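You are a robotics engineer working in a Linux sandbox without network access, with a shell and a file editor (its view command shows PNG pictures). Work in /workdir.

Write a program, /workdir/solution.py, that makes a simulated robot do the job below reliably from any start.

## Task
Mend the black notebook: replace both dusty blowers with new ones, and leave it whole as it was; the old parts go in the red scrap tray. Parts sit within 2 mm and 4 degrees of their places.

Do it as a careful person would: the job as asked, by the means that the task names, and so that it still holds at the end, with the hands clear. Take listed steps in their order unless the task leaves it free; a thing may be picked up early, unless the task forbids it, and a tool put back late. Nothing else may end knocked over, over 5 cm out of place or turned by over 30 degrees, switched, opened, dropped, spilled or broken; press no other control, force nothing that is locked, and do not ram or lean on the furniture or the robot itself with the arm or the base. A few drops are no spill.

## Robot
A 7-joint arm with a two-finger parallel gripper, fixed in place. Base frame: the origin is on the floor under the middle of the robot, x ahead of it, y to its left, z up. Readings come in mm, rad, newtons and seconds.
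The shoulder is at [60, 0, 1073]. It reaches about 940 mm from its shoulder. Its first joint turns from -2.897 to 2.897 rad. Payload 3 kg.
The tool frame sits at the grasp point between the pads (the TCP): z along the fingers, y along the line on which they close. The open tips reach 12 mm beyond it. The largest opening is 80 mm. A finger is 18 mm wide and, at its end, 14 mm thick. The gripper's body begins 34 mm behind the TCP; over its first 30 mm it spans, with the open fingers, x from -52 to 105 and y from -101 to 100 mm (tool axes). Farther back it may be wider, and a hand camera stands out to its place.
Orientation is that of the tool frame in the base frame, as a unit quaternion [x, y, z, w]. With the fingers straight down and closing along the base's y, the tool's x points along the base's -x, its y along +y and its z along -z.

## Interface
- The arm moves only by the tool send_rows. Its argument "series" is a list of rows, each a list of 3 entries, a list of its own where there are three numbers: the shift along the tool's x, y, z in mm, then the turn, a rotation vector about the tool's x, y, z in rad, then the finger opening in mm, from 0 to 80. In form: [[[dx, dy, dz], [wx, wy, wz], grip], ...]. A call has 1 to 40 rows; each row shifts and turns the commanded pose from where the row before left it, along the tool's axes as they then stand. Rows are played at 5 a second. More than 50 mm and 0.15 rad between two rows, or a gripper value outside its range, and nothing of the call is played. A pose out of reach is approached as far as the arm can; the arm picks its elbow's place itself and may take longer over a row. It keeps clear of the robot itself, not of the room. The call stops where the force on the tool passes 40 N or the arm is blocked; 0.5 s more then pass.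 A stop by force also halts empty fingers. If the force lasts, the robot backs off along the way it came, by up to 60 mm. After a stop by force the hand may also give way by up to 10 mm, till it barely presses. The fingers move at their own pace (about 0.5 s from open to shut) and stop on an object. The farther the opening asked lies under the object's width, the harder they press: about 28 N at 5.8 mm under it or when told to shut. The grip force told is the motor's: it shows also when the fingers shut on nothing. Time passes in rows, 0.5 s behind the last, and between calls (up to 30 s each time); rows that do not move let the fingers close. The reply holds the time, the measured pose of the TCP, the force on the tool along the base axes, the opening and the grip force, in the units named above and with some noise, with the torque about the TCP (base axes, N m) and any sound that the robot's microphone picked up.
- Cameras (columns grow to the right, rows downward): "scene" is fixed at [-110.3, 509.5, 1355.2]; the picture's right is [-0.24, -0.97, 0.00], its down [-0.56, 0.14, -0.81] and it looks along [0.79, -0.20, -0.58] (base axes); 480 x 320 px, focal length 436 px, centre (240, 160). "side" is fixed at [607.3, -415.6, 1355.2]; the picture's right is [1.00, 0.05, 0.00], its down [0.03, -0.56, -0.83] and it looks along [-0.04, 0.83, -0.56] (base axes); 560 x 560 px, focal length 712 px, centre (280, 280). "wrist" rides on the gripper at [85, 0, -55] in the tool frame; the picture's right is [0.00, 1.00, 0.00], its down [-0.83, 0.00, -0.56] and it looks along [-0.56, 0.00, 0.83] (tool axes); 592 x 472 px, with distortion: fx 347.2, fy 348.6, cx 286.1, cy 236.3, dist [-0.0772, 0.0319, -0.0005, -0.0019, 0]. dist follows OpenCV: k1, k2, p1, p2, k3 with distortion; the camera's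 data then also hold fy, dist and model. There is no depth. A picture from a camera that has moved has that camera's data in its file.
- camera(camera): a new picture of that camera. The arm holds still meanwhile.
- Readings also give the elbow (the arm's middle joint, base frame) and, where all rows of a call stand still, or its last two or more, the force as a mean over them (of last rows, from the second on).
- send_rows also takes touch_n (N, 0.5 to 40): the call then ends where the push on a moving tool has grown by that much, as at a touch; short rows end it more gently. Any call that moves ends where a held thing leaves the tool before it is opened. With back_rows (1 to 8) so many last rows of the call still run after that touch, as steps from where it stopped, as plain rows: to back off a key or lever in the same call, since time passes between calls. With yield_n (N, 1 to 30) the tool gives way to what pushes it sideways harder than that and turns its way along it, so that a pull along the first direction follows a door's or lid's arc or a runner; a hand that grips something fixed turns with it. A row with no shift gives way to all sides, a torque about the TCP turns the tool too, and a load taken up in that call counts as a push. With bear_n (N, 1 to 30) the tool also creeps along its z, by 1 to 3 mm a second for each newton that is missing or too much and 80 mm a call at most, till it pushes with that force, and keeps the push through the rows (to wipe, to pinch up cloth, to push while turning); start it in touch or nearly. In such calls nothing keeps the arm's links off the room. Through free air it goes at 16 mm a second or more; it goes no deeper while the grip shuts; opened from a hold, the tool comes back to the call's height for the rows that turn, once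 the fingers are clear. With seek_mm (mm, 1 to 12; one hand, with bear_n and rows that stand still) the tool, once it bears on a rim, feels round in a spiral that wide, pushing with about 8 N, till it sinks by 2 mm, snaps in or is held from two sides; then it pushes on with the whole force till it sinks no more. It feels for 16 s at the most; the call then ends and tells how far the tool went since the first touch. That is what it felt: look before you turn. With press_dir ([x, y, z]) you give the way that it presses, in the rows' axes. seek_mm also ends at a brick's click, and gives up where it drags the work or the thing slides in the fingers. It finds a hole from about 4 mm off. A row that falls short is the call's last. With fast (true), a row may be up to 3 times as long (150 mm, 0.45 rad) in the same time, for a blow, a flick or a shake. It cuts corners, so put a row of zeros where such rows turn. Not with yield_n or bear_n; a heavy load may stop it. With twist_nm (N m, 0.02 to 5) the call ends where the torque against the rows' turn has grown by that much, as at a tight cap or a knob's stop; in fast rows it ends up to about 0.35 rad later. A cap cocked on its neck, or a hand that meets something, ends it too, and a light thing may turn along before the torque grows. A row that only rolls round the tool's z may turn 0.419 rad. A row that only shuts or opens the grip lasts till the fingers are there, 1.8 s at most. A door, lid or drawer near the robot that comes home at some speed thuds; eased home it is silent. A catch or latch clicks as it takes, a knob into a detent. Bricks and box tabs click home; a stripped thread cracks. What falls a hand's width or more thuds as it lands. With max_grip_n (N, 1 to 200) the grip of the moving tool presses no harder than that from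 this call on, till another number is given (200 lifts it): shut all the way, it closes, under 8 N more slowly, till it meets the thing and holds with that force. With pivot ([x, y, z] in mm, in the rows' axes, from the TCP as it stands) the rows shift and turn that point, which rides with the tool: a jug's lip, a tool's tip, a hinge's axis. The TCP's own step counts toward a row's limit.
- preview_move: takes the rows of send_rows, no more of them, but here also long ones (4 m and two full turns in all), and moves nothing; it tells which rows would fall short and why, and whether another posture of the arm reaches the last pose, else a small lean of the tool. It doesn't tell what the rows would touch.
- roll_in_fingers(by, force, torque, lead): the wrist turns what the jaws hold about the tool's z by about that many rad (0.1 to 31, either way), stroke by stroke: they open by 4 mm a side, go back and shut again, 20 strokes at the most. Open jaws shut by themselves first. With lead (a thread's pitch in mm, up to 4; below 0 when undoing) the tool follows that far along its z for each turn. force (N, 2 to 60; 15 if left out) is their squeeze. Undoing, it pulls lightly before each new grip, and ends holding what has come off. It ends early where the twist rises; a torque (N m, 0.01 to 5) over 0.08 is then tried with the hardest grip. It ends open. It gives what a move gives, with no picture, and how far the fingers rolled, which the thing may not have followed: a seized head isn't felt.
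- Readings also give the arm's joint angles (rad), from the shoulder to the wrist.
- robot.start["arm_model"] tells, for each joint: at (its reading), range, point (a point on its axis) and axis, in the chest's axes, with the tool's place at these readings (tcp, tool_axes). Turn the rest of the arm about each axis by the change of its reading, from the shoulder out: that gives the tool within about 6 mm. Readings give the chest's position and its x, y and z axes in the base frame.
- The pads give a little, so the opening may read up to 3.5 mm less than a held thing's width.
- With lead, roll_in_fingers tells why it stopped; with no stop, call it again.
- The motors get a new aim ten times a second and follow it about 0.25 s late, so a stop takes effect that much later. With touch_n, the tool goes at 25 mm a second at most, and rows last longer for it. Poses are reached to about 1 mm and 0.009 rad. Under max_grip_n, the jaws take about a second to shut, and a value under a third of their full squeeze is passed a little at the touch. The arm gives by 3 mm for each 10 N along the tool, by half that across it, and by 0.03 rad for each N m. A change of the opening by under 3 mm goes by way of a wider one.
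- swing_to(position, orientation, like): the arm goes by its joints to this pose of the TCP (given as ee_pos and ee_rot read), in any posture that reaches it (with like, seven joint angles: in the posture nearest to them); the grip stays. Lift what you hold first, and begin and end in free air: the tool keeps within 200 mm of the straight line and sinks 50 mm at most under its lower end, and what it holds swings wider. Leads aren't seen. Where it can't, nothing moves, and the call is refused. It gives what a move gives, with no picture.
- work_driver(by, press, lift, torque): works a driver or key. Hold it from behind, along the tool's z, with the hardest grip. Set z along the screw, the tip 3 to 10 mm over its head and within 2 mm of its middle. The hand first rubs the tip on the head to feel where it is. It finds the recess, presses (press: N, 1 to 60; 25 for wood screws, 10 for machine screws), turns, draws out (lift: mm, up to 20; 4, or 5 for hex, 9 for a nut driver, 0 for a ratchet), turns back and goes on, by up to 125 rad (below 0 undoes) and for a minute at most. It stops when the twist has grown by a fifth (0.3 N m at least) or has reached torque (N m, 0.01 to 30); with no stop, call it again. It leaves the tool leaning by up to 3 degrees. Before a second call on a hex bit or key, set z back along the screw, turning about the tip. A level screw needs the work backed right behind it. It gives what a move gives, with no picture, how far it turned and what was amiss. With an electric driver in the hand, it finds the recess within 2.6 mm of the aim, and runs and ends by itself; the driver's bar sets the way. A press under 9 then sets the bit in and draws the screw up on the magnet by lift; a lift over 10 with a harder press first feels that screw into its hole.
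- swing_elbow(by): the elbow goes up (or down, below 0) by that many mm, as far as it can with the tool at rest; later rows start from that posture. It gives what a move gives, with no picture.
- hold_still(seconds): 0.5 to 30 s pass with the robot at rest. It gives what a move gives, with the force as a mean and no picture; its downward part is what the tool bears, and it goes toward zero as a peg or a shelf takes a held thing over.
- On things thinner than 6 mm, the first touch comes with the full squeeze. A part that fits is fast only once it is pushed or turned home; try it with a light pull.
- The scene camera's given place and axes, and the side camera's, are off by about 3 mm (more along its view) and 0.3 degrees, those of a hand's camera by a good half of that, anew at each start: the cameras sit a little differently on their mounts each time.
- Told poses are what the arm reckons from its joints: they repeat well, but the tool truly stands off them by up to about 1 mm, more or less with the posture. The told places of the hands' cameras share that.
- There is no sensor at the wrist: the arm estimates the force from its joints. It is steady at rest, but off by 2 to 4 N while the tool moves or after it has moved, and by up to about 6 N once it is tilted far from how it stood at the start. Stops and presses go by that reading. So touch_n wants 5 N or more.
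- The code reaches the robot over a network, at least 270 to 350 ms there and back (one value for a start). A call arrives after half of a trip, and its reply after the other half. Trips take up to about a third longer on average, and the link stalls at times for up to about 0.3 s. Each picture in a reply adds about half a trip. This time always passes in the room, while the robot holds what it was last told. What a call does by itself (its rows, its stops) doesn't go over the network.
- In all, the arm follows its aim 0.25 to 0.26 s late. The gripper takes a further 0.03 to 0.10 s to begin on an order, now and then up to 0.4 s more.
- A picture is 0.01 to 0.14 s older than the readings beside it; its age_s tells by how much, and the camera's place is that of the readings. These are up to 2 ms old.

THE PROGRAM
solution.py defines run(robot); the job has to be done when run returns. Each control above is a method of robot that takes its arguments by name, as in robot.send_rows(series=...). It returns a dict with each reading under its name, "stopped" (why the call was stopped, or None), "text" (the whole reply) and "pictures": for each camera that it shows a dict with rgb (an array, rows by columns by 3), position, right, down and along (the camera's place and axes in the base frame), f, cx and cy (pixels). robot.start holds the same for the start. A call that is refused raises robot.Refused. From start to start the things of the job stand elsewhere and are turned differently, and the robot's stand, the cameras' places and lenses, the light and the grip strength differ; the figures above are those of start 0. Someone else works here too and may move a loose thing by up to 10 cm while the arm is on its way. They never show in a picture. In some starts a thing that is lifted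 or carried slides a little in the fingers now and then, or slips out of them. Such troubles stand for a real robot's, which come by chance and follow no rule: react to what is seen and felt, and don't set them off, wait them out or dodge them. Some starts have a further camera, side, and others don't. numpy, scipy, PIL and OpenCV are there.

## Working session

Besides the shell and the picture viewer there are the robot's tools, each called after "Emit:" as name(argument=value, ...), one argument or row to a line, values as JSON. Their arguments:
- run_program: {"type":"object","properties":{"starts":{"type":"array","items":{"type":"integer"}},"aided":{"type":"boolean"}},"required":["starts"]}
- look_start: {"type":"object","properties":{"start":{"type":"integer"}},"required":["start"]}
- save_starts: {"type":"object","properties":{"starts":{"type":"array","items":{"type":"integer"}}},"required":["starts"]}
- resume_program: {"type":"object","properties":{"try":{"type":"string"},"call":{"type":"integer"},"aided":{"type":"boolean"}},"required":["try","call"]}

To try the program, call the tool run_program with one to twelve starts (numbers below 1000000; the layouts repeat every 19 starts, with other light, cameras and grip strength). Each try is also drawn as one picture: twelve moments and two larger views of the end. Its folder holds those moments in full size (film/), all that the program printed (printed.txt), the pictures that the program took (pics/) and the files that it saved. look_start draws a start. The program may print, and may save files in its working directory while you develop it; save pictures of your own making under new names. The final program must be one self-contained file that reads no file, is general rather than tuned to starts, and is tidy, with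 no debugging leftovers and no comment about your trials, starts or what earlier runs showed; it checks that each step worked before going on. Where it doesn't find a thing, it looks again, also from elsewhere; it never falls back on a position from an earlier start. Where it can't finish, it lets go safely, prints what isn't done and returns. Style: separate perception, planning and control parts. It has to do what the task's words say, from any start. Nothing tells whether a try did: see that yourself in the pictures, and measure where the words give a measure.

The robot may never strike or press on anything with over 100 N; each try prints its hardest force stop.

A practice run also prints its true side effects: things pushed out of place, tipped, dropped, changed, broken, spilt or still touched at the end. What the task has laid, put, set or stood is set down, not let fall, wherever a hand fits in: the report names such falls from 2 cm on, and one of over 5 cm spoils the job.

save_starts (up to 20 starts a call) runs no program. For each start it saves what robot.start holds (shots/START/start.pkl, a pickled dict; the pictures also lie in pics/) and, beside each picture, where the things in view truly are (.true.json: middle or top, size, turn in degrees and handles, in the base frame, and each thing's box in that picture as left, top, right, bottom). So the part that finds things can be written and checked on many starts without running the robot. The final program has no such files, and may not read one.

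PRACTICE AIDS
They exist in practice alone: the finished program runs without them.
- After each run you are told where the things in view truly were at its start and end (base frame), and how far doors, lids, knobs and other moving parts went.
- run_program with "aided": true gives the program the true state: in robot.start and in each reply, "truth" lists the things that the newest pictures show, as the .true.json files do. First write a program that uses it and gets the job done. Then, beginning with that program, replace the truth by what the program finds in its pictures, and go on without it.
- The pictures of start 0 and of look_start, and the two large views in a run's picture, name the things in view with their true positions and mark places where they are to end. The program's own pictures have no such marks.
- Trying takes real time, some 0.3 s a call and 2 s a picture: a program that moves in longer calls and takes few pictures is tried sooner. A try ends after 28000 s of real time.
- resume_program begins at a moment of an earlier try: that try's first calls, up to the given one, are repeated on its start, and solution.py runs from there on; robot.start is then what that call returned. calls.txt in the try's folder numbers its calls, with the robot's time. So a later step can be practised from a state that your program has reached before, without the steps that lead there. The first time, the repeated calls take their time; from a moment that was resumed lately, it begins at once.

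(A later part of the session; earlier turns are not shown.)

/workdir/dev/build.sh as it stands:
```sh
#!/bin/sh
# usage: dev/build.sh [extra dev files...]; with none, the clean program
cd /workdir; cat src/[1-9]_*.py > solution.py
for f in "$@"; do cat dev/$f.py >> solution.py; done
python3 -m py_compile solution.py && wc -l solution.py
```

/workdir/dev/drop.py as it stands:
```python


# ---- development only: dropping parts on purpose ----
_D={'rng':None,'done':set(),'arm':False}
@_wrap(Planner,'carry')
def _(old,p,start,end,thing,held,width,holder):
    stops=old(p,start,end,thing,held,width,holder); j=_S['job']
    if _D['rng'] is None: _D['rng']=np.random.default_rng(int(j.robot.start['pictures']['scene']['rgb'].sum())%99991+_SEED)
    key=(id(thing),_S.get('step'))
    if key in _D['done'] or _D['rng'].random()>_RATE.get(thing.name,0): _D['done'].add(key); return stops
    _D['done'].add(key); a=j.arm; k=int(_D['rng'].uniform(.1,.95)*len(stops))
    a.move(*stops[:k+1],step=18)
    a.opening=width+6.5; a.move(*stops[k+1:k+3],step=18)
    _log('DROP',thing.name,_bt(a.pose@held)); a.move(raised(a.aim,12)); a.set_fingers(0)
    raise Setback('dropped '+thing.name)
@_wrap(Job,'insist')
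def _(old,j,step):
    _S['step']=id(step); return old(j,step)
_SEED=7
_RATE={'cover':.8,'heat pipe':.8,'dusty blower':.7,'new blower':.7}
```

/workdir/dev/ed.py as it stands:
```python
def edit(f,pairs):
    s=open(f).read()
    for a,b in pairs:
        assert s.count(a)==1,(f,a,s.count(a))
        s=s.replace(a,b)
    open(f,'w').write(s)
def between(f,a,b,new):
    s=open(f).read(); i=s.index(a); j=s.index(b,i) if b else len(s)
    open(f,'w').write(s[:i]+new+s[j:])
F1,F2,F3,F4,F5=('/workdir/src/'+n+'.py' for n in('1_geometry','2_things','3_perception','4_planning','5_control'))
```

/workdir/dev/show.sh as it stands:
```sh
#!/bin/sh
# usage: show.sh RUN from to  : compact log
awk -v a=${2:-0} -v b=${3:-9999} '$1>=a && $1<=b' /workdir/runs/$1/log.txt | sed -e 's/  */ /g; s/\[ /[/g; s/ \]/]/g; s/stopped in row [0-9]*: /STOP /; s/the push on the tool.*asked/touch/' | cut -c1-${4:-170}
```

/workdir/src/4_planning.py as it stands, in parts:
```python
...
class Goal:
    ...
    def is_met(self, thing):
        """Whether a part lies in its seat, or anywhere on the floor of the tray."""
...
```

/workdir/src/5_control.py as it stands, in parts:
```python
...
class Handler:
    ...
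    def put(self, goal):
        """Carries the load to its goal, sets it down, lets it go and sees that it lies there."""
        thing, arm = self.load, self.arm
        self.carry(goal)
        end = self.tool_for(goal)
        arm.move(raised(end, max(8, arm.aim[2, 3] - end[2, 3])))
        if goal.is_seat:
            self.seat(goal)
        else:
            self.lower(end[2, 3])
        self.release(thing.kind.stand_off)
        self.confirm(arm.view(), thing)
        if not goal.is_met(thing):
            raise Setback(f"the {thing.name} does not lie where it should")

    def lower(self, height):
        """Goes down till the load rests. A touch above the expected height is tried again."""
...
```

Emit:
run_program(
  starts=[337,344,349,352,355,358],
)

```text
start 337: the program ran to its end; ended at 750 s after 335 calls; force stops 0; side effects: none; picture: runs/046_start337/film.png
truly, at the start (base frame, mm): new blower middle [689.0, 95.0, 744.0], turned -45.0 degrees; new blower middle [760.0, 25.0, 744.0], turned -45.0 degrees; bottom cover middle [477.0, 223.0, 765.0], turned -45.0 degrees; scrap top [629.0, -35.0, 738.0], turned -45.0 degrees; red scrap tray middle [629.0, -35.0, 746.0], turned -45.0 degrees; blue work board middle [552.0, 134.0, 729.0], turned -45.0 degrees; black notebook middle [479.0, 225.0, 748.0], turned -45.0 degrees
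truly, at the end (base frame, mm): new blower middle [438.0, 321.0, 750.0], turned -45.0 degrees; new blower middle [576.0, 183.0, 750.0], turned -45.0 degrees; bottom cover middle [477.0, 223.0, 765.0], turned -45.0 degrees; dusty blower middle [598.0, -5.0, 743.0], turned -45.0 degrees; dusty blower middle [659.0, -66.0, 743.0], turned -45.0 degrees; scrap top [629.0, -35.0, 738.0], turned -45.0 degrees; red scrap tray middle [629.0, -35.0, 746.0], turned -45.0 degrees; blue work board middle [552.0, 134.0, 729.0], turned -45.0 degrees; solid state drive middle [863.0, -198.0, 727.0], turned -47.0 degrees; black notebook middle [479.0, 225.0, 748.0], turned -45.0 degrees; laptop battery middle [827.0, -290.0, 728.0], turned -44.0 degrees; computer mouse middle [858.0, 209.0, 741.0], turned -49.0 degrees
setbacks ['47 SHIFT notebook', '49 the heat pipe was not where it had been', '97 SHIFT scrap tray', '99 the scrap tray was not where it had been', '138 SHIFT notebook', '140 the notebook was not where it had been', '203 SHIFT notebook', '205 the notebook was not where it had been', '256 SHIFT notebook', '279 the cover did not go into its seat']

start 344: the program ran to its end; ended at 580 s after 300 calls; force stops 0; side effects: none; picture: runs/046_start344/film.png
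truly, at the start (base frame, mm): new blower middle [555.0, -320.0, 744.0], turned -90.0 degrees; new blower middle [555.0, -420.0, 744.0], turned -90.0 degrees; bottom cover middle [495.0, -80.0, 765.0], turned -90.0 degrees; scrap top [420.0, -370.0, 738.0], turned -90.0 degrees; red scrap tray middle [420.0, -370.0, 746.0], turned -90.0 degrees; blue work board middle [485.0, -195.0, 729.0], turned -90.0 degrees
truly, at the end (base frame, mm): new blower middle [555.0, -320.0, 744.0], turned -90.0 degrees; new blower middle [555.0, -420.0, 744.0], turned -90.0 degrees; heat pipe middle [455.0, 150.0, 726.0], turned 180.0 degrees; bottom cover middle [456.0, 361.0, 726.0], turned -90.0 degrees; dusty blower middle [413.0, -327.0, 743.0], turned -88.0 degrees; dusty blower middle [397.0, -372.0, 750.0], turned -90.0 degrees; scrap top [406.0, -370.0, 738.0], turned -90.0 degrees; red scrap tray middle [406.0, -370.0, 746.0], turned -90.0 degrees; blue work board middle [485.0, -195.0, 729.0], turned -90.0 degrees; solid state drive middle [470.0, -650.0, 727.0], turned -92.0 degrees; black notebook middle [497.0, -80.0, 748.0], turned -90.0 degrees; laptop battery middle [380.0, -690.0, 728.0], turned -89.0 degrees; computer mouse middle [754.0, -359.0, 741.0], turned -94.0 degrees
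truly, parts that move: laptop lid turns from 0 (shut) to 130 (open) degrees: -0 at the start, -0 to -0 on the way, -0 at the end
Stopped: the dusty blower does not lie where it should. Not done: scrap the second dusty blower; fit the first new blower; fit the second new blower; put the heat pipe back; put the cover back; check the scrap tray.
setbacks ['65 SHIFT notebook', '67 the dusty blower was not where it had been', '79 SHIFT scrap tray', '81 the scrap tray was not where it had been', '112 SHIFT notebook', '114 the dusty blower was not where it had been', '128 SHIFT scrap tray', '139 the dusty blower does not lie where it should', '159 the dusty blower does not lie where it should', '179 the dusty blower does not lie where it should', '199 the dusty blower does not lie where it should', '219 the dusty blower does not lie where it should', '239 the dusty blower does not lie where it should', '259 the dusty blower does not lie where it should', '279 the dusty blower does not lie where it should', '299 the dusty blower does not lie where it should']

start 349: the program ran to its end; ended at 602 s after 283 calls; force stops 0; side effects: none; picture: runs/046_start349/film.png
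truly, at the start (base frame, mm): new blower middle [470.0, 655.0, 744.0], turned 0.0 degrees; new blower middle [570.0, 655.0, 744.0], turned 0.0 degrees; bottom cover middle [230.0, 595.0, 765.0], turned 0.0 degrees; scrap top [520.0, 520.0, 738.0], turned 0.0 degrees; black notebook middle [230.0, 598.0, 748.0], turned 0.0 degrees; blue work board middle [345.0, 585.0, 729.0], turned 0.0 degrees
truly, at the end (base frame, mm): new blower middle [132.0, 637.0, 750.0], turned 0.0 degrees; new blower middle [328.0, 638.0, 750.0], turned 0.0 degrees; bottom cover middle [230.0, 596.0, 765.0], turned 0.0 degrees; dusty blower middle [476.0, 520.0, 743.0], turned 0.0 degrees; dusty blower middle [562.0, 520.0, 743.0], turned 0.0 degrees; scrap top [520.0, 520.0, 738.0], turned 0.0 degrees; red scrap tray middle [520.0, 520.0, 746.0], turned 0.0 degrees; blue work board middle [345.0, 585.0, 729.0], turned 0.0 degrees; solid state drive middle [800.0, 570.0, 727.0], turned -2.0 degrees; black notebook middle [230.0, 599.0, 748.0], turned 0.0 degrees; laptop battery middle [840.0, 480.0, 728.0], turned 1.0 degrees; computer mouse middle [509.0, 854.0, 741.0], turned -4.0 degrees
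truly, parts that move: laptop lid turns from 0 (shut) to 130 (open) degrees: -0 at the start, -0 to -0 on the way, -0 at the end; fan rotor turns from 0 (shut) to 360 (open) degrees: -0 at the start, -0 to -0 on the way, -0 at the end
setbacks ['92 SHIFT scrap tray', '94 the scrap tray was not where it had been', '125 SHIFT new blower', '127 the new blower was not where it had been', '176 SHIFT notebook', '178 the notebook was not where it had been', '220 SHIFT notebook', '222 the notebook was not where it had been']

start 352: the program ran to its end; ended at 553 s after 253 calls; force stops 0; side effects: none; picture: runs/046_start352/film.png
truly, at the start (base frame, mm): new blower middle [370.0, 555.0, 744.0], turned 0.0 degrees; new blower middle [470.0, 555.0, 744.0], turned 0.0 degrees; bottom cover middle [130.0, 495.0, 765.0], turned 0.0 degrees; scrap top [420.0, 420.0, 738.0], turned 0.0 degrees; red scrap tray middle [420.0, 420.0, 746.0], turned 0.0 degrees; blue work board middle [245.0, 485.0, 729.0], turned 0.0 degrees; black notebook middle [130.0, 498.0, 748.0], turned 0.0 degrees
truly, at the end (base frame, mm): new blower middle [32.0, 536.0, 750.0], turned 0.0 degrees; new blower middle [228.0, 536.0, 750.0], turned 0.0 degrees; bottom cover middle [130.0, 494.0, 765.0], turned 0.0 degrees; dusty blower middle [375.0, 420.0, 743.0], turned -1.0 degrees; dusty blower middle [462.0, 420.0, 743.0], turned 0.0 degrees; scrap top [420.0, 420.0, 738.0], turned 0.0 degrees; red scrap tray middle [420.0, 420.0, 746.0], turned 0.0 degrees; blue work board middle [245.0, 485.0, 729.0], turned 0.0 degrees; solid state drive middle [700.0, 470.0, 727.0], turned -2.0 degrees; black notebook middle [130.0, 497.0, 748.0], turned 0.0 degrees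; laptop battery middle [740.0, 380.0, 728.0], turned 1.0 degrees; computer mouse middle [409.0, 754.0, 741.0], turned -4.0 degrees
truly, parts that move: laptop lid turns from 0 (shut) to 130 (open) degrees: -0 at the start, -0 to -0 on the way, -0 at the end
setbacks ['48 SHIFT notebook', '50 the heat pipe was not where it had been', '80 SHIFT scrap tray', '82 the scrap tray was not where it had been', '121 SHIFT scrap tray', '123 the scrap tray was not where it had been', '154 SHIFT new blower', '156 the new blower was not where it had been', '179 SHIFT new blower', '181 the new blower was not where it had been']

start 355: the program ran to its end; ended at 743 s after 337 calls; force stops 0; side effects: none; picture: runs/046_start355/film.png
truly, at the start (base frame, mm): new blower middle [370.0, 555.0, 744.0], turned 0.0 degrees; new blower middle [470.0, 555.0, 744.0], turned 0.0 degrees; bottom cover middle [130.0, 495.0, 765.0], turned 0.0 degrees; scrap top [420.0, 420.0, 738.0], turned 0.0 degrees; red scrap tray middle [420.0, 420.0, 746.0], turned 0.0 degrees; blue work board middle [245.0, 485.0, 729.0], turned 0.0 degrees; black notebook middle [130.0, 498.0, 748.0], turned 0.0 degrees; solid state drive middle [700.0, 470.0, 727.0], turned -2.0 degrees; computer mouse middle [409.0, 754.0, 741.0], turned -4.0 degrees
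truly, at the end (base frame, mm): new blower middle [32.0, 536.0, 750.0], turned 0.0 degrees; new blower middle [228.0, 536.0, 750.0], turned 0.0 degrees; bottom cover middle [130.0, 495.0, 766.0], turned 0.0 degrees; dusty blower middle [375.0, 420.0, 743.0], turned 0.0 degrees; dusty blower middle [461.0, 418.0, 743.0], turned 0.0 degrees; scrap top [420.0, 420.0, 738.0], turned 0.0 degrees; red scrap tray middle [420.0, 420.0, 746.0], turned 0.0 degrees; blue work board middle [245.0, 485.0, 729.0], turned 0.0 degrees; black notebook middle [130.0, 497.0, 748.0], turned 0.0 degrees; solid state drive middle [700.0, 470.0, 727.0], turned -2.0 degrees; laptop battery middle [740.0, 380.0, 728.0], turned 1.0 degrees; computer mouse middle [409.0, 754.0, 741.0], turned -4.0 degrees
truly, parts that move: board power button slides from 0 (shut) to 1 (open) mm: -0 at the start, -0 to -0 on the way, -0 at the end
setbacks ['27 SHIFT cover', '29 the cover was not where it had been', '61 a part slipped out of the fingers', '82 SHIFT notebook', '84 the dusty blower was not where it had been', '97 SHIFT scrap tray', '99 the scrap tray was not where it had been', '139 a part slipped out of the fingers', '168 SHIFT notebook', '170 the notebook was not where it had been', '209 SHIFT new blower', '212 the new blower was not where it had been', '223 the fingers do not hold the new blower', '224 a part slipped out of the fingers', '256 SHIFT notebook', '258 the notebook was not where it had been', '305 the cover was not where it had been']

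start 358: the program ran to its end; ended at 652 s after 287 calls; force stops 0; side effects: none; picture: runs/046_start358/film.png
truly, at the start (base frame, mm): new blower middle [420.0, 705.0, 744.0], turned 0.0 degrees; new blower middle [520.0, 705.0, 744.0], turned 0.0 degrees; bottom cover middle [180.0, 645.0, 765.0], turned 0.0 degrees; scrap top [470.0, 570.0, 738.0], turned 0.0 degrees
truly, at the end (base frame, mm): new blower middle [82.0, 687.0, 750.0], turned 0.0 degrees; new blower middle [278.0, 687.0, 750.0], turned 0.0 degrees; bottom cover middle [180.0, 645.0, 765.0], turned 0.0 degrees; dusty blower middle [426.0, 570.0, 743.0], turned 0.0 degrees; dusty blower middle [512.0, 572.0, 743.0], turned 0.0 degrees; scrap top [470.0, 570.0, 738.0], turned 0.0 degrees; red scrap tray middle [470.0, 570.0, 746.0], turned 0.0 degrees; blue work board middle [295.0, 635.0, 729.0], turned 0.0 degrees; solid state drive middle [750.0, 620.0, 727.0], turned -2.0 degrees; black notebook middle [180.0, 648.0, 748.0], turned 0.0 degrees; laptop battery middle [790.0, 530.0, 728.0], turned 1.0 degrees; computer mouse middle [459.0, 904.0, 741.0], turned -4.0 degrees
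truly, parts that move: laptop lid turns from 0 (shut) to 130 (open) degrees: -0 at the start, -0 to -0 on the way, -0 at the end
setbacks ['27 SHIFT cover', '29 the cover was not where it had been', '52 SHIFT notebook', '54 the heat pipe was not where it had been', '85 SHIFT scrap tray', '86 a part slipped out of the fingers', '99 the scrap tray was not where it had been', '151 SHIFT new blower', '153 the new blower was not where it had been', '223 SHIFT notebook', '225 the notebook was not where it had been']
```

```bash
cd /workdir; dev/show.sh 046_start344 78 162 150 | grep -v "max_grip"; ls runs/046_start344/pics | grep png | tr '\n' ' '
```

```text
 78 mv 4 [-98.5 40.4 6.9 -179.9 0.3] w 52.9 F [-0.2 0.3 -0.9] q [0.1 0.4 -0.1] heard: pop 
 79 SEE dusty blower 0.78 [-98.2 40.6 1.4 0.2 0.3] d [-0.1 -0.3 0.2 -2. -1.6 1.1] dust 1.34
 79 SHIFT scrap tray [284.5 -110.5 -3.8 3.4 0.]
 80 mv 26 [241.3 -114.3 17.7 -177. 0.7] w 52.9 F [0.3 1.5 0.1] q [-0.6 0.4 -0.1] 
 81 SEE dusty blower 0.83 [242.1 -114.1 12. 3. 0.4] d [-0. -0. -0. -1.9 0.9 -2.5] dust 0.86
 81 NOT scrap tray 0.37 [284.5 -110.5 -3.8 3.4 0.] d [0. 0. 0. 0. 0. 0.] 
 81 NOT scrap tray 0.48 [284.5 -110.5 -3.8 3.4 0.] d [0. 0. 0. 0. 0. 0.] 
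 81 SETBACK the scrap tray was not where it had been
 82 mv 26 [-98.5 40.2 15.5 -179.7 0.] w 52.9 F [0. -0.3 -0.9] q [0.1 0.4 -0.1] 
 84 mv 35 {'touch_n': 6} [-98.5 40.6 0.4 -179.8 0.2] w 52.9 F [0.7 -0.6 1.3] q [0.1 0.5 -0.1] STOP the force on the tool changed by as much as was ask
 85 mv 26 {'touch_n': 10} [-98.9 40.2 -0.7 -179.7 0.2] w 52.9 F [1.6 0.8 1.1] q [0.1 0.5 -0.1] heard: snap STOP the force on the tool changed by as mu
 89 mv 3 [-99.1 40.1 13.3 -179.9 0.2] w 60.5 F [0.3 -0.5 -1.5] q [0.1 0.4 -0.1] 
 90 mv 1 [-98.9 39.6 39.2 -179.9 0.2] w 60.5 F [-0.2 0.1 -1.] q [0.1 0.3 -0.1] 
 91 mv 13 [283.8 -141.2 174.1 -89.8 0.3] w 79.6 F [0.8 0. -0.1] q [-0.5 -0. -0.4] 
 92 FOUND scrap tray 0.88 [289.9 -75.2 -3.5 -0. 0.] 3.0s
 93 mv 11 [-97.3 40.1 100.6 -90.3 0.3] w 79.6 F [0. 0.3 -0.1] q [-0. 0.2 0.] 
 94 FOUND dusty blower 0.84 [-98.2 40.3 -5.7 0.3 0.7] 3.2s
 94 PLAN dusty blower lack 0.0 cost 0.30 from [-98.2 40.3 -0.3 0.3 0.] to [247.9 -75.2 -7.1 -0. 0.] w54 0.1s
 95 mv 13 [-98.5 40.7 65.3 0.4 0.3] w 60.5 F [0.4 0.7 0.] q [-0.2 0.3 0.2] 
 96 SEE dusty blower 0.85 [-98. 40.3 -6.1 0.5 0.7] d [0.2 0. -0.4 -14.5 15. 5.1] dust 0.89
 97 mv 5 {'touch_n': 12} [-98.4 40.4 22.9 0.4 0.3] w 60.5 F [-0.2 1.7 1.6] q [-0.2 0.4 0.2] 
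 98 SEE dusty blower 0.85 [-98.3 40.3 -6.1 0.5 0.6] d [-0.2 -0. -0.1 7.7 6.9 -0.6] dust 0.89
 99 mv 11 {'touch_n': 7} [-99.5 40. -1.4 0.4 0.3] w 60.5 F [-0.9 1.9 0.1] q [-0.2 0.5 0.2] 
101 mv 4 [-99.3 40.2 6.7 0.4 0.3] w 52.9 F [-1.5 1.6 -2.3] q [-0.2 0.4 0.2] heard: pop 
102 SEE dusty blower 0.83 [-98.1 40.3 2.2 0.3 0.7] d [0. -0. -0. 7.9 -5.1 -4.5] dust 1.18
103 mv 26 [247.1 -74. 26.3 0.1 0.6] w 52.9 F [2. 2.4 -0.5] q [-0.9 0.4 0.1] 
104 SEE dusty blower 0.88 [248.3 -74.1 21.5 0.1 0.3] d [-0. -0. -0. -2.9 1.1 3.] dust 1.04
104 SEE scrap tray 0.80 [289.5 -75.4 -3.8 -0.1 0.] d [-0.4 -0.1 -0.3 0. 0. -0.8] 
105 mv 1 [246.4 -74.6 26.4 0. 0.7] w 52.9 F [2.3 1.9 -0.5] q [-0.9 0.4 0.1] 
106 mv 31 {'touch_n': 6} [246.7 -75.2 -7.1 0.1 0.5] w 52.9 F [0.6 0.8 1.4] q [-0.9 0.5 0.1] STOP the force on the tool changed by as much as was asked
110 mv 3 [246.6 -75.3 7.3 0.1 0.4] w 60.5 F [0.7 0.8 -0.2] q [-0.9 0.5 0.1] 
111 mv 2 [246.4 -75.7 57.8 0.1 0.4] w 60.5 F [1.2 0. 0.1] q [-1. 0.3 0.2] 
112 SEE dusty blower 0.90 [248.1 -76. -11.7 -0.2 0.7] d [0.3 -0.8 0.3 -6.8 7.9 -5.7] dust 0.93
112 STEP scrap t=282
112 SHIFT notebook [-27.3 -35.9 0. -4.4 0.]
112 PLAN dusty blower lack 0.0 cost 0.28 from [73.6 -1.5 -0.9 -4.4 0.] to [331.5 -75.4 -7.4 -0.1 0.] w54 0.1s
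113 mv 5 [72.9 -1.4 63.5 -4. 0.4] w 60.5 F [0.1 -0.6 -0.4] q [-0.6 0.3 0.3] 
114 NOT dusty blower 0.24 [73.6 -1.5 -6.3 -4.4 0.] d [0. 0. 0. 0. 0. 0.] 
114 NOT dusty blower 0.23 [73.6 -1.5 -6.3 -4.4 0.] d [0. 0. 0. 0. 0. 0.] 
114 SETBACK the dusty blower was not where it had been
115 mv 12 [-28.1 -64.8 173.8 -90.4 0.2] w 79.6 F [1.5 0.5 0.1] q [-0.5 -0.3 0.4] 
116 NOT notebook 0.13 [-27.3 -35.9 0. -4.4 0.] d [0. 0. 0. 0. 0. 0.] 
116 FOUND notebook 0.85 [0.1 -1.3 0.2 0.2 0.] 9.3s
116 SEE dusty blower 0.88 [98.2 41.5 -6.5 0.1 1.2] d [0.2 0.4 -0.4 16.6 -13.5 -1.8] dust 0.85
117 mv 8 [238.8 60. 99. -90.2 0.1] w 79.6 F [0.1 0.2 1.2] q [-0.8 0.4 0.2] 
118 SEE new blower 0.87 [240.2 59.7 -11.4 -0.1 0.2] d [0.2 0.1 -0.4 -6.4 14.6 9.2] dust 0.33
119 mv 3 [338.9 61. 100. -90.2 0.2] w 79.6 F [-0.6 0.7 -0.3] q [-0.8 0.6 0.1] 
120 SEE new blower 0.88 [340.1 59.6 -11.2 -0.1 0.2] d [-0.1 -1. 1.1 -11.6 14.9 1.5] dust 0.35
120 PLAN dusty blower lack 0.0 cost 0.46 from [98.2 41.5 -1.1 -179.9 0.] to [331.5 -75.4 -7.4 179.9 0.] w54 0.1s
121 mv 13 [97.9 40.9 63.3 -179.7 0.1] w 60.5 F [0.4 0.3 -0.2] q [-0.3 0.3 -0.1] 
122 SEE dusty blower 0.84 [97.9 40.6 -6.1 0.2 0.4] d [-0.3 -0.8 0.4 -9.7 12.2 2.2] dust 0.82
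123 mv 5 {'touch_n': 12} [98.1 39.9 22.4 -179.7 0.1] w 60.5 F [-0.6 1. 2.2] q [-0.3 0.4 -0.1] 
124 SEE dusty blower 0.82 [97.9 40.9 -6.2 0.2 0.3] d [0.1 0.3 -0.1 -2. 1.6 -0.1] dust 0.77
125 mv 11 {'touch_n': 7} [97.6 40.9 -1.2 -179.7 0.1] w 60.5 F [0.5 0.3 2.4] q [-0.3 0.5 -0.] 
127 mv 4 [97. 40.1 6.6 -179.7 0.3] w 53.3 F [0.2 -0.5 -0.9] q [-0.3 0.5 -0.1] heard: pop 
128 SEE dusty blower 0.82 [97.3 40.4 1.7 0.3 0.2] d [-0. -0.2 0.2 -4.4 -0.9 0.9] dust 1.01
128 SHIFT scrap tray [241.3 -91.7 -3.8 3.5 0.]
129 mv 18 [283.2 -88.3 15.9 -176.7 0.3] w 53.3 F [1.2 2.5 0.5] q [-0.7 0.5 -0.1] 
130 SEE dusty blower 0.82 [283.2 -88.5 10.9 3.2 0.1] d [-0.1 -0. 0. -1.1 2.9 -0.8] dust 0.96
130 SEE scrap tray 0.52 [244.4 -92.5 -4.5 -0. 0.] d [3.1 -1. -0.7 0. 0. -62.6] 
131 mv 1 [286.7 -93.2 16.1 -179.7 0.2] w 53.3 F [0.4 1.9 0.5] q [-0.7 0.5 -0.1] 
132 mv 25 {'touch_n': 6} [286.5 -93. 3.7 -179.7 0.2] w 53.3 F [-0.8 1.6 1.2] q [-0.7 0.5 -0.1] STOP the force on the tool changed by as much as was as
133 mv 17 {'touch_n': 10} [286.6 -92.8 3.5 -179.6 0.] w 53.3 F [0.1 1.7 1.3] q [-0.7 0.5 -0.1] STOP the force on the tool changed by as much as was as
137 mv 2 [286.3 -93.1 17.1 -179.6 0.3] w 60.8 F [0.7 0.4 -1.4] q [-0.7 0.4 -0.1] 
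138 mv 2 [285.9 -92.8 67.9 -179.6 0.3] w 60.8 F [-1. 0.1 0.2] q [-0.7 0.3 -0.1] 
139 NOT dusty blower 0.45 [286.8 -92.8 -1.4 0.3 0.3] d [0. 0. 0. 0. 0. 0.] 
139 SEE dusty blower 0.86 [290.7 -95.7 -5. -0.3 15.8] d [4. -3. -3.6 5.3 271.9 -11.8] dust 1.19
139 SETBACK the dusty blower does not lie where it should
139 PLAN dusty blower lack 0.0 cost 0.45 from [292.2 -95.8 0.2 179.7 15.8] to [286.4 -92.6 -8.1 180. 0.] w54 0.1s
140 mv 3 [291.1 -95.2 65.3 179.7 15.6] w 60.8 F [0.7 1.2 0.] q [-0.8 0.4 -0.] 
141 SEE dusty blower 0.85 [291.3 -95.7 -4.5 -0.3 15.8] d [0.4 0. 0.6 5.7 -1. 0.6] dust 0.77
142 mv 5 {'touch_n': 12} [291.6 -95.8 24.4 179.5 15.5] w 60.8 F [1. 0.2 1.7] q [-0.8 0.5 -0.] 
143 SEE dusty blower 0.86 [291.2 -95.7 -5. -0.4 15.8] d [0.1 0. -0.5 -9.7 0.5 -1.8] dust 0.81
144 mv 12 {'touch_n': 7} [291.8 -96.2 -0.1 179.5 15.5] w 60.8 F [0.1 -0.5 1.1] q [-0.8 0.5 -0.] 
146 mv 4 [292.3 -95.6 8.2 179.5 15.5] w 53.6 F [0.7 0.5 -0.5] q [-0.8 0.5 -0.] 
148 SEE dusty blower 0.82 [291.6 -95.4 2.3 -0.4 15.6] d [0.3 -0.5 -0.2 -4. -5.7 -1.8] dust 0.70
149 mv 4 [286.2 -92.4 17.9 -179.9 0.3] w 52.9 F [-0.4 -0.4 0.6] q [-0.7 0.5 -0.1] 
150 SEE dusty blower 0.83 [286.8 -92.2 12.5 -0.1 0.] d [0. -0. -0. -0.3 0.1 -0.8] dust 0.96
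150 SEE scrap tray 0.56 [243.1 -96.2 -7.2 0.1 0.] d [-1.3 -3.7 -2.6 0. 0. 2.4] 
151 mv 1 [284.2 -96.5 17.7 179.9 0.2] w 52.9 F [0.1 -0.1 0.2] q [-0.7 0.4 -0.1] 
152 mv 28 {'touch_n': 6} [284.6 -95.8 4.5 179.9 0.3] w 52.9 F [-0.1 0.3 1.4] q [-0.7 0.5 -0.1] STOP the force on the tool changed by as much as was as
153 mv 19 {'touch_n': 10} [284.8 -96.2 4.3 -179.9 0.5] w 52.9 F [-0.2 0.1 2.3] q [-0.7 0.5 -0.1] STOP the force on the tool changed by as much as was 
157 mv 3 [284. -96.6 17.7 -179.9 0.3] w 60.5 F [0.8 0.8 0.2] q [-0.7 0.4 -0.1] 
158 mv 2 [284.2 -96.7 69. -179.9 0.3] w 60.5 F [1.1 -1.3 -0.1] q [-0.6 0.3 -0.2] 
159 NOT dusty blower 0.43 [285.6 -96. -1.2 0. 0.2] d [0. 0. 0. 0. 0. 0.] 
159 SEE dusty blower 0.86 [288.7 -98.5 -4.3 0. 17.] d [3.1 -2.5 -3.1 3.7 294.9 -1.5] dust 1.20
159 SETBACK the dusty blower does not lie where it should
159 PLAN dusty blower lack 0.0 cost 0.47 from [290.3 -98.6 0.8 -180. 17.] to [285.1 -96.2 -10.8 -179.9 0.] w54 0.0s
160 mv 3 [289.3 -98.4 66. -179.7 17.] w 60.5 F [2.1 1.5 -0.2] q [-0.8 0.4 -0.1] 
161 SEE dusty blower 0.85 [289.2 -98.7 -4.3 0.1 16.9] d [0.5 -0.2 0.2 2.3 -0.9 0.7] dust 0.77
162 mv 5 {'touch_n': 12} [289.6 -99. 24.7 179.8 17.] w 60.5 F [0.8 0.5 1.2] q [-0.8 0.5 -0.1] 
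000_scene.png 000_side.png 000_wrist.png 002_wrist.png 005_wrist.png 007_wrist.png 010_wrist.png 013_wrist.png 020_wrist.png 022_wrist.png 025_wrist.png 028_wrist.png 033_wrist.png 035_wrist.png 038_wrist.png 041_wrist.png 046_wrist.png 049_wrist.png 059_wrist.png 061_wrist.png 064_wrist.png 066_wrist.png 071_wrist.png 074_wrist.png 083_wrist.png 086_wrist.png 088_wrist.png 091_wrist.png 093_wrist.png 095_wrist.png 100_wrist.png 102_wrist.png 115_wrist.png 118_wrist.png 120_wrist.png 122_wrist.png 127_wrist.png 129_wrist.png 138_wrist.png 140_wrist.png 142_wrist.png 145_wrist.png 147_wrist.png 149_wrist.png 151_wrist.png 156_wrist.png 158_wrist.png 168_wrist.png 170_wrist.png 172_wrist.png 177_wrist.png 180_wrist.png 189_wrist.png 191_wrist.png 194_wrist.png 199_wrist.png 201_wrist.png 211_wrist.png 213_wrist.png 215_wrist.png 220_wrist.png 223_wrist.png 232_wrist.png 234_wrist.png 236_wrist.png 242_wrist.png 244_wrist.png 253_wrist.png 255_wrist.png 258_wrist.png 263_wrist.png 265_wrist.png 275_wrist.png 277_wrist.png 279_wrist.png 284_wrist.png 286_wrist.png 296_wrist.png 298_wrist.png 300_wrist.png 305_wrist.png 307_wrist.png 317_wrist.png 319_wrist.png 321_wrist.png 326_wrist.png 328_wrist.png 338_wrist.png 
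```

```bash
cd /workdir && for n in "scrap tray" "notebook"; do echo "== $n"; grep -h "SEE $n" runs/0{2[89],3?,4[0-3]}_start*/log.txt | sed -e "s/.*SEE $n //" | awk '{print $1}' | sort -n | awk '{a[NR]=$1} END{print NR, a[1],a[2],a[3],a[4],a[5],a[int(NR*.05)],a[int(NR*.5)]}'; grep -h "NOT $n" runs/04[4-6]_start*/log.txt | sed -e "s/.*NOT $n //" | awk '{print $1}' | sort -n | tail -8 | tr '\n' ' '; echo; done; ls runs/046_start344/pics/13[0-9]*.png runs/046_start344/pics/14[0-2]*.png; sed -n '135,141p' runs/046_start344/calls.txt | cut -c1-80
```

```text
== scrap tray
126 0.56 0.72 0.73 0.73 0.74 0.74 0.82
0.38 0.41 0.44 0.45 0.47 0.48 0.49 0.51 
== notebook
387 0.73 0.73 0.73 0.73 0.73 0.75 0.80
0.21 0.21 0.22 0.22 0.23 0.24 0.26 0.31 
runs/046_start344/pics/138_wrist.png
runs/046_start344/pics/140_wrist.png
runs/046_start344/pics/142_wrist.png
135 334.1 s send_rows
136 335.7 s send_rows
137 337.0 s send_rows
138 338.2 s send_rows
139 338.6 s camera
140 340.5 s send_rows
141 340.9 s camera
```

View /workdir/runs/046_start344/pics/142_wrist.png

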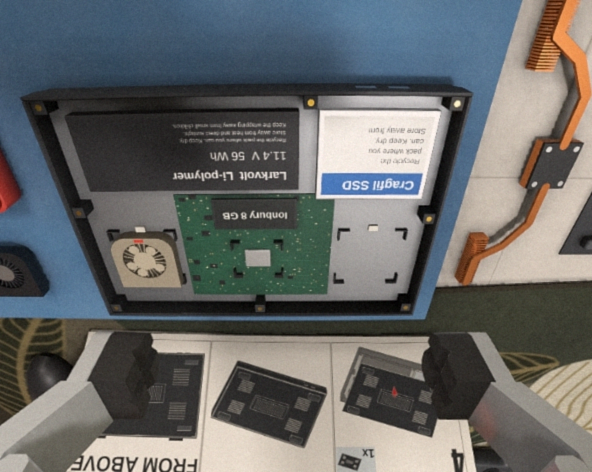

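```bash
cd /workdir && grep -E "SEE scrap tray 0\.[56]" runs/0{2[0-9],3?,4?}_start*/log.txt | grep -v 046_start344 | cut -c1-170; grep -n "faint" src/*.py
```

```text
runs/043_start311/log.txt:143 SEE scrap tray 0.56 [289.2 -75.7  -4.    0.1   0. ] d [ 1.3 -0.2 -0.6  0.   0.   8.6] 
src/2_things.py:190:    faint: float = 0.0          # the share of its edges that may fade in the hand's shadow
src/2_things.py:200:             pitches=((7, 0), (-7, 0), (0, 6), (0, -6)), faint=0.1,
src/3_perception.py:393:        if likeness(view, shape, T, screens) < LIKE_ENOUGH - thing.kind.faint:
```

```bash
cd /workdir && dev/show.sh 043_start311 120 150 150 | grep -v "max_grip"
```

```text
120 mv 11 {'touch_n': 7} [98.3 41.8 -1.6 0.3 0.2] w 60.8 F [0.4 -0.2 2.5] q [1.2 0.9 -0.] 
122 mv 4 [98.1 41.1 6.8 0.2 0.3] w 53.0 F [-2.1 -0.5 0.] q [1.2 0.9 -0.] heard: pop 
123 SEE dusty blower 0.85 [98.1 42.2 2.9 0.2 0.4] d [0. -0.4 0.1 1. -3.7 2.] dust 1.41
124 mv 9 [188.3 -4.9 27.8 -0.2 0.2] w 53.0 F [-2.2 0.8 -0.7] q [1.1 0.8 -0.] 
125 mv 2 [214. -17.8 24.5 -0.2 0.3] w 59.3 F [-1.8 0.6 -0.4] q [1. 0.8 -0.] 
125 DROP dusty blower [213.8 -16.9 20.4 -0.2 0.4]
126 mv 1 [214.4 -18.2 35.6 -0.2 0.3] w 59.3 F [-0.9 -1.1 -0.6] q [1. 0.8 -0.] 
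127 SETBACK dropped dusty blower
128 mv 4 [214.2 -18. 76.9 -0.2 0.3] w 0.0 F [-2.2 0.7 -2.9] q [1. 0.7 -0.] 
129 mv 13 [215.2 -18.2 100. -90.3 0.2] w 79.6 F [-0.6 0.5 -0.6] q [1.3 0.7 -0.3] 
130 NOTFOUND dusty blower 5.2s
131 mv 3 [215.5 -62.2 209.3 -90. 0.] w 79.6 F [0.7 0.3 0.7] q [1.3 0.5 -0.4] 
132 FOUND dusty blower 0.78 [193.7 0.8 0.9 1. 39.8] 5.6s
132 PLAN dusty blower lack 0.0 cost 1.11 from [193.8 -8.5 14.8 -89.2 19.8] to [313.9 -75.7 -7.8 179.6 20.] w54 0.2s
133 mv 4 [194.4 -9.2 79.4 -89.2 20.] w 60.5 F [-0.3 -1.6 0.1] q [1.3 0.9 -0.4] 
134 SEE dusty blower 0.86 [194.2 1.9 -0.2 1.1 39.9] d [0.5 1.5 -0.2 -0.9 -0. 2.5] dust 0.81
135 mv 5 {'touch_n': 12} [195.2 -8.2 36.9 -89.2 20.] w 60.5 F [-1.3 -2.3 0.4] q [1.3 1. -0.4] 
136 SEE dusty blower 0.84 [194.1 1.9 -0.8 1. 39.8] d [-0.1 0.4 -0.4 1. 2.6 1.1] dust 0.88
137 mv 12 {'touch_n': 7} [195.3 -8.1 12.5 -88.9 20.] w 60.5 F [-3.1 -0.8 0.6] q [1.3 1.1 -0.3] 
139 mv 4 [195. -8.1 20.9 -88.9 20.] w 53.4 F [-2.9 0.6 -1.8] q [1.3 1. -0.3] 
142 mv 19 [313.8 -77.3 6.8 -179.8 20.] w 53.0 F [-2.1 -0.6 -1.1] q [1.5 1. -0.7] 
143 SEE scrap tray 0.56 [289.2 -75.7 -4. 0.1 0.] d [1.3 -0.2 -0.6 0. 0. 8.6] 
144 mv 1 [315.9 -76.7 6.6 -179.8 20.] w 53.0 F [-2.6 -0.7 -1.3] q [1.5 1. -0.7] 
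145 mv 19 {'touch_n': 6} [316. -76.7 -7.9 -179.8 20.] w 53.0 F [-1.9 -0.5 1.1] q [1.4 1.1 -0.7] STOP the force on the tool changed by as much as was a
149 mv 2 [310.8 -77. 4.7 -179.8 19.9] w 60.8 F [-1.6 0.2 -2.8] q [1.5 1. -0.7] 
150 mv 2 [310.8 -77.2 55.6 -179.8 19.9] w 60.8 F [-1.2 -0.7 -0.4] q [1.5 0.9 -0.7] 
```

```bash
cd /workdir/dev && cat > e34.py <<'EOF'
from ed import *
edit(F5,[('''        """Carries the load to its goal, sets it down, lets it go and sees that it lies there."""
''','''        """Carries the load to its goal, sets it down, lets it go and sees that it lies there.
        If it does not, the goal's holder may have been moved and has to be found anew."""
'''),('''        if not goal.is_met(thing):
            raise''','''        if not goal.is_met(thing):
            if goal.holder is not None:
                goal.holder.lost = True
            raise''')])
EOF
python3 e34.py; cd ..; dev/build.sh spy shift
```

```text
1791 solution.py
```

Emit:
run_program(
  starts=[344,302,305,309,315,320],
)

```text
start 344: the program ran to its end; ended at 553 s after 256 calls; force stops 0; side effects: none; picture: runs/047_start344/film.png
truly, at the start (base frame, mm): new blower middle [555.0, -320.0, 744.0], turned -90.0 degrees; new blower middle [555.0, -420.0, 744.0], turned -90.0 degrees; bottom cover middle [495.0, -80.0, 765.0], turned -90.0 degrees; scrap top [420.0, -370.0, 738.0], turned -90.0 degrees; red scrap tray middle [420.0, -370.0, 746.0], turned -90.0 degrees; blue work board middle [485.0, -195.0, 729.0], turned -90.0 degrees
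truly, at the end (base frame, mm): new blower middle [536.0, 19.0, 750.0], turned -90.0 degrees; new blower middle [536.0, -177.0, 750.0], turned -90.0 degrees; bottom cover middle [494.0, -80.0, 765.0], turned -90.0 degrees; dusty blower middle [415.0, -326.0, 743.0], turned -89.0 degrees; dusty blower middle [413.0, -412.0, 743.0], turned -90.0 degrees; scrap top [413.0, -370.0, 738.0], turned -90.0 degrees; red scrap tray middle [413.0, -370.0, 746.0], turned -90.0 degrees; blue work board middle [485.0, -195.0, 729.0], turned -90.0 degrees; solid state drive middle [470.0, -650.0, 727.0], turned -92.0 degrees; black notebook middle [497.0, -80.0, 748.0], turned -90.0 degrees; laptop battery middle [380.0, -690.0, 728.0], turned -89.0 degrees; computer mouse middle [754.0, -359.0, 741.0], turned -94.0 degrees
truly, parts that move: laptop lid turns from 0 (shut) to 130 (open) degrees: -0 at the start, -0 to -0 on the way, -0 at the end
setbacks ['65 SHIFT notebook', '67 the dusty blower was not where it had been', '79 SHIFT scrap tray', '81 the scrap tray was not where it had been', '112 SHIFT notebook', '114 the dusty blower was not where it had been', '128 SHIFT scrap tray', '139 the dusty blower does not lie where it should']

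start 302: the program ran to its end; ended at 667 s after 293 calls; force stops 0; side effects: none; picture: runs/047_start302/film.png
truly, at the start (base frame, mm): new blower middle [654.0, 272.0, 744.0], turned -45.0 degrees; new blower middle [725.0, 202.0, 744.0], turned -45.0 degrees; bottom cover middle [442.0, 400.0, 765.0], turned -45.0 degrees; scrap top [594.0, 142.0, 738.0], turned -45.0 degrees; black notebook middle [444.0, 402.0, 748.0], turned -45.0 degrees; blue work board middle [516.0, 311.0, 729.0], turned -45.0 degrees; notebook leaflet middle [632.0, 595.0, 857.0], turned -45.0 degrees
truly, at the end (base frame, mm): new blower middle [402.0, 498.0, 750.0], turned -45.0 degrees; new blower middle [541.0, 360.0, 750.0], turned -45.0 degrees; bottom cover middle [442.0, 399.0, 765.0], turned -45.0 degrees; dusty blower middle [565.0, 172.0, 743.0], turned -45.0 degrees; dusty blower middle [623.0, 111.0, 743.0], turned -44.0 degrees; scrap top [594.0, 142.0, 738.0], turned -45.0 degrees; red scrap tray middle [594.0, 142.0, 746.0], turned -45.0 degrees; blue work board middle [516.0, 311.0, 729.0], turned -45.0 degrees; solid state drive middle [827.0, -21.0, 727.0], turned -47.0 degrees; black notebook middle [444.0, 401.0, 748.0], turned -45.0 degrees; laptop battery middle [792.0, -113.0, 728.0], turned -44.0 degrees; computer mouse middle [822.0, 386.0, 741.0], turned -49.0 degrees
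truly, parts that move: laptop lid turns from 0 (shut) to 130 (open) degrees: -0 at the start, -0 to -0 on the way, -0 at the end
setbacks ['24 SHIFT cover', '26 the cover was not where it had been', '48 SHIFT notebook', '50 the heat pipe was not where it had been', '98 SHIFT scrap tray', '100 the scrap tray was not where it had been', '139 the new blower slid in the fingers', '160 SHIFT notebook', '162 the notebook was not where it had been', '196 SHIFT new blower', '198 the new blower was not where it had been', '229 SHIFT notebook', '231 the notebook was not where it had been']

start 305: the program ran to its end; ended at 866 s after 377 calls; force stops 0; side effects: none; picture: runs/047_start305/film.png
truly, at the start (base frame, mm): new blower middle [470.0, 655.0, 744.0], turned 0.0 degrees; new blower middle [570.0, 655.0, 744.0], turned 0.0 degrees; bottom cover middle [230.0, 595.0, 765.0], turned 0.0 degrees; scrap top [520.0, 520.0, 738.0], turned 0.0 degrees; black notebook middle [230.0, 598.0, 748.0], turned 0.0 degrees; blue work board middle [345.0, 585.0, 729.0], turned 0.0 degrees; red scrap tray middle [520.0, 520.0, 746.0], turned 0.0 degrees
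truly, at the end (base frame, mm): new blower middle [132.0, 636.0, 750.0], turned 0.0 degrees; new blower middle [328.0, 636.0, 750.0], turned 0.0 degrees; bottom cover middle [230.0, 594.0, 765.0], turned 0.0 degrees; dusty blower middle [478.0, 519.0, 743.0], turned 0.0 degrees; dusty blower middle [560.0, 519.0, 743.0], turned 1.0 degrees; scrap top [520.0, 520.0, 738.0], turned 0.0 degrees; red scrap tray middle [520.0, 520.0, 746.0], turned 0.0 degrees; blue work board middle [345.0, 585.0, 729.0], turned 0.0 degrees; black notebook middle [230.0, 597.0, 748.0], turned 0.0 degrees; solid state drive middle [800.0, 570.0, 727.0], turned -2.0 degrees; laptop battery middle [840.0, 480.0, 728.0], turned 1.0 degrees; computer mouse middle [509.0, 854.0, 741.0], turned -4.0 degrees
setbacks ['27 SHIFT cover', '29 the cover was not where it had been', '54 SHIFT notebook', '56 the heat pipe was not where it had been', '86 SHIFT scrap tray', '88 the scrap tray was not where it had been', '119 SHIFT notebook', '121 the dusty blower was not where it had been', '145 SHIFT new blower', '147 the new blower was not where it had been', '157 SHIFT notebook', '159 the notebook was not where it had been', '193 SHIFT new blower', '195 the new blower was not where it had been', '244 SHIFT notebook', '246 the notebook was not where it had been', '297 SHIFT notebook', '320 the cover did not go into its seat']

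start 309: the program ran to its end; ended at 755 s after 329 calls; force stops 0; side effects: none; picture: runs/047_start309/film.png
truly, at the start (base frame, mm): new blower middle [370.0, 605.0, 744.0], turned 0.0 degrees; new blower middle [470.0, 605.0, 744.0], turned 0.0 degrees; bottom cover middle [130.0, 545.0, 765.0], turned 0.0 degrees; scrap top [420.0, 470.0, 738.0], turned 0.0 degrees; black notebook middle [130.0, 548.0, 748.0], turned 0.0 degrees; blue work board middle [245.0, 535.0, 729.0], turned 0.0 degrees; red scrap tray middle [420.0, 470.0, 746.0], turned 0.0 degrees
truly, at the end (base frame, mm): new blower middle [32.0, 587.0, 750.0], turned 0.0 degrees; new blower middle [228.0, 586.0, 750.0], turned 0.0 degrees; bottom cover middle [130.0, 545.0, 765.0], turned 0.0 degrees; dusty blower middle [377.0, 472.0, 743.0], turned 1.0 degrees; dusty blower middle [463.0, 470.0, 743.0], turned 0.0 degrees; scrap top [420.0, 470.0, 738.0], turned 0.0 degrees; red scrap tray middle [420.0, 470.0, 746.0], turned 0.0 degrees; blue work board middle [245.0, 535.0, 729.0], turned 0.0 degrees; solid state drive middle [700.0, 520.0, 727.0], turned -2.0 degrees; black notebook middle [130.0, 548.0, 748.0], turned 0.0 degrees; laptop battery middle [740.0, 430.0, 728.0], turned 1.0 degrees; computer mouse middle [409.0, 804.0, 741.0], turned -4.0 degrees
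truly, parts that move: laptop lid turns from 0 (shut) to 130 (open) degrees: -0 at the start, -0 to -0 on the way, -0 at the end; fan rotor turns from 0 (shut) to 360 (open) degrees: -0 at the start, -0 to -0 on the way, -0 at the end
setbacks ['45 SHIFT notebook', '47 the heat pipe was not where it had been', '69 SHIFT notebook', '71 the dusty blower was not where it had been', '94 SHIFT notebook', '96 the dusty blower was not where it had been', '128 SHIFT notebook', '130 the notebook was not where it had been', '196 SHIFT notebook', '198 the notebook was not where it had been', '249 SHIFT notebook', '272 the cover did not go into its seat']

start 315: the program ran to its end; ended at 625 s after 277 calls; force stops 0; side effects: none; picture: runs/047_start315/film.png
truly, at the start (base frame, mm): new blower middle [470.0, 605.0, 744.0], turned 0.0 degrees; new blower middle [570.0, 605.0, 744.0], turned 0.0 degrees; bottom cover middle [230.0, 545.0, 765.0], turned 0.0 degrees; scrap top [520.0, 470.0, 738.0], turned 0.0 degrees; black notebook middle [230.0, 548.0, 748.0], turned 0.0 degrees; notebook leaflet middle [224.0, 811.0, 857.0], turned -3.0 degrees; blue work board middle [345.0, 535.0, 729.0], turned 0.0 degrees
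truly, at the end (base frame, mm): new blower middle [132.0, 587.0, 750.0], turned 0.0 degrees; new blower middle [328.0, 587.0, 750.0], turned 0.0 degrees; bottom cover middle [230.0, 545.0, 765.0], turned 0.0 degrees; dusty blower middle [476.0, 469.0, 743.0], turned -1.0 degrees; dusty blower middle [562.0, 470.0, 743.0], turned 0.0 degrees; scrap top [520.0, 470.0, 738.0], turned 0.0 degrees; red scrap tray middle [520.0, 470.0, 746.0], turned 0.0 degrees; blue work board middle [345.0, 535.0, 729.0], turned 0.0 degrees; solid state drive middle [800.0, 520.0, 727.0], turned -2.0 degrees; black notebook middle [230.0, 548.0, 748.0], turned 0.0 degrees; laptop battery middle [840.0, 430.0, 728.0], turned 1.0 degrees; computer mouse middle [509.0, 804.0, 741.0], turned -4.0 degrees
truly, parts that move: laptop lid turns from 0 (shut) to 130 (open) degrees: -0 at the start, -0 to -0 on the way, -0 at the end
setbacks ['24 SHIFT cover', '26 the cover was not where it had been', '49 SHIFT notebook', '51 the heat pipe was not where it had been', '81 SHIFT scrap tray', '83 the scrap tray was not where it had been', '114 SHIFT notebook', '116 the dusty blower was not where it had been', '130 SHIFT scrap tray', '132 the scrap tray was not where it had been', '213 SHIFT notebook', '215 the notebook was not where it had been']

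start 320: the program ran to its end; ended at 689 s after 299 calls; force stops 0; side effects: none; picture: runs/047_start320/film.png
truly, at the start (base frame, mm): new blower middle [420.0, 705.0, 744.0], turned 0.0 degrees; new blower middle [520.0, 705.0, 744.0], turned 0.0 degrees; bottom cover middle [180.0, 645.0, 765.0], turned 0.0 degrees; scrap top [470.0, 570.0, 738.0], turned 0.0 degrees; red scrap tray middle [470.0, 570.0, 746.0], turned 0.0 degrees; blue work board middle [295.0, 635.0, 729.0], turned 0.0 degrees
truly, at the end (base frame, mm): new blower middle [82.0, 687.0, 750.0], turned 0.0 degrees; new blower middle [278.0, 688.0, 750.0], turned 0.0 degrees; bottom cover middle [180.0, 645.0, 765.0], turned 0.0 degrees; dusty blower middle [427.0, 568.0, 743.0], turned 1.0 degrees; dusty blower middle [512.0, 570.0, 743.0], turned 0.0 degrees; scrap top [470.0, 570.0, 738.0], turned 0.0 degrees; red scrap tray middle [470.0, 570.0, 746.0], turned 0.0 degrees; blue work board middle [295.0, 635.0, 729.0], turned 0.0 degrees; solid state drive middle [750.0, 620.0, 727.0], turned -2.0 degrees; black notebook middle [180.0, 648.0, 748.0], turned 0.0 degrees; laptop battery middle [790.0, 530.0, 728.0], turned 1.0 degrees; computer mouse middle [459.0, 904.0, 741.0], turned -4.0 degrees
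truly, parts that move: laptop lid turns from 0 (shut) to 130 (open) degrees: -0 at the start, -0 to -0 on the way, -0 at the end; near controller right stick turns from -22 (shut) to 22 (open) degrees: -0 at the start, -0 to -0 on the way, -0 at the end
setbacks ['66 SHIFT notebook', '68 the dusty blower was not where it had been', '80 SHIFT scrap tray', '82 the scrap tray was not where it had been', '113 SHIFT notebook', '115 the dusty blower was not where it had been', '130 SHIFT scrap tray', '132 the scrap tray was not where it had been', '163 SHIFT new blower', '165 the new blower was not where it had been', '235 SHIFT notebook', '237 the notebook was not where it had been']
```

```bash
cd /workdir && sed -i 's/^_SEED=7/_SEED=11/' dev/drop.py && dev/build.sh spy drop
```

```text
1785 solution.py
```

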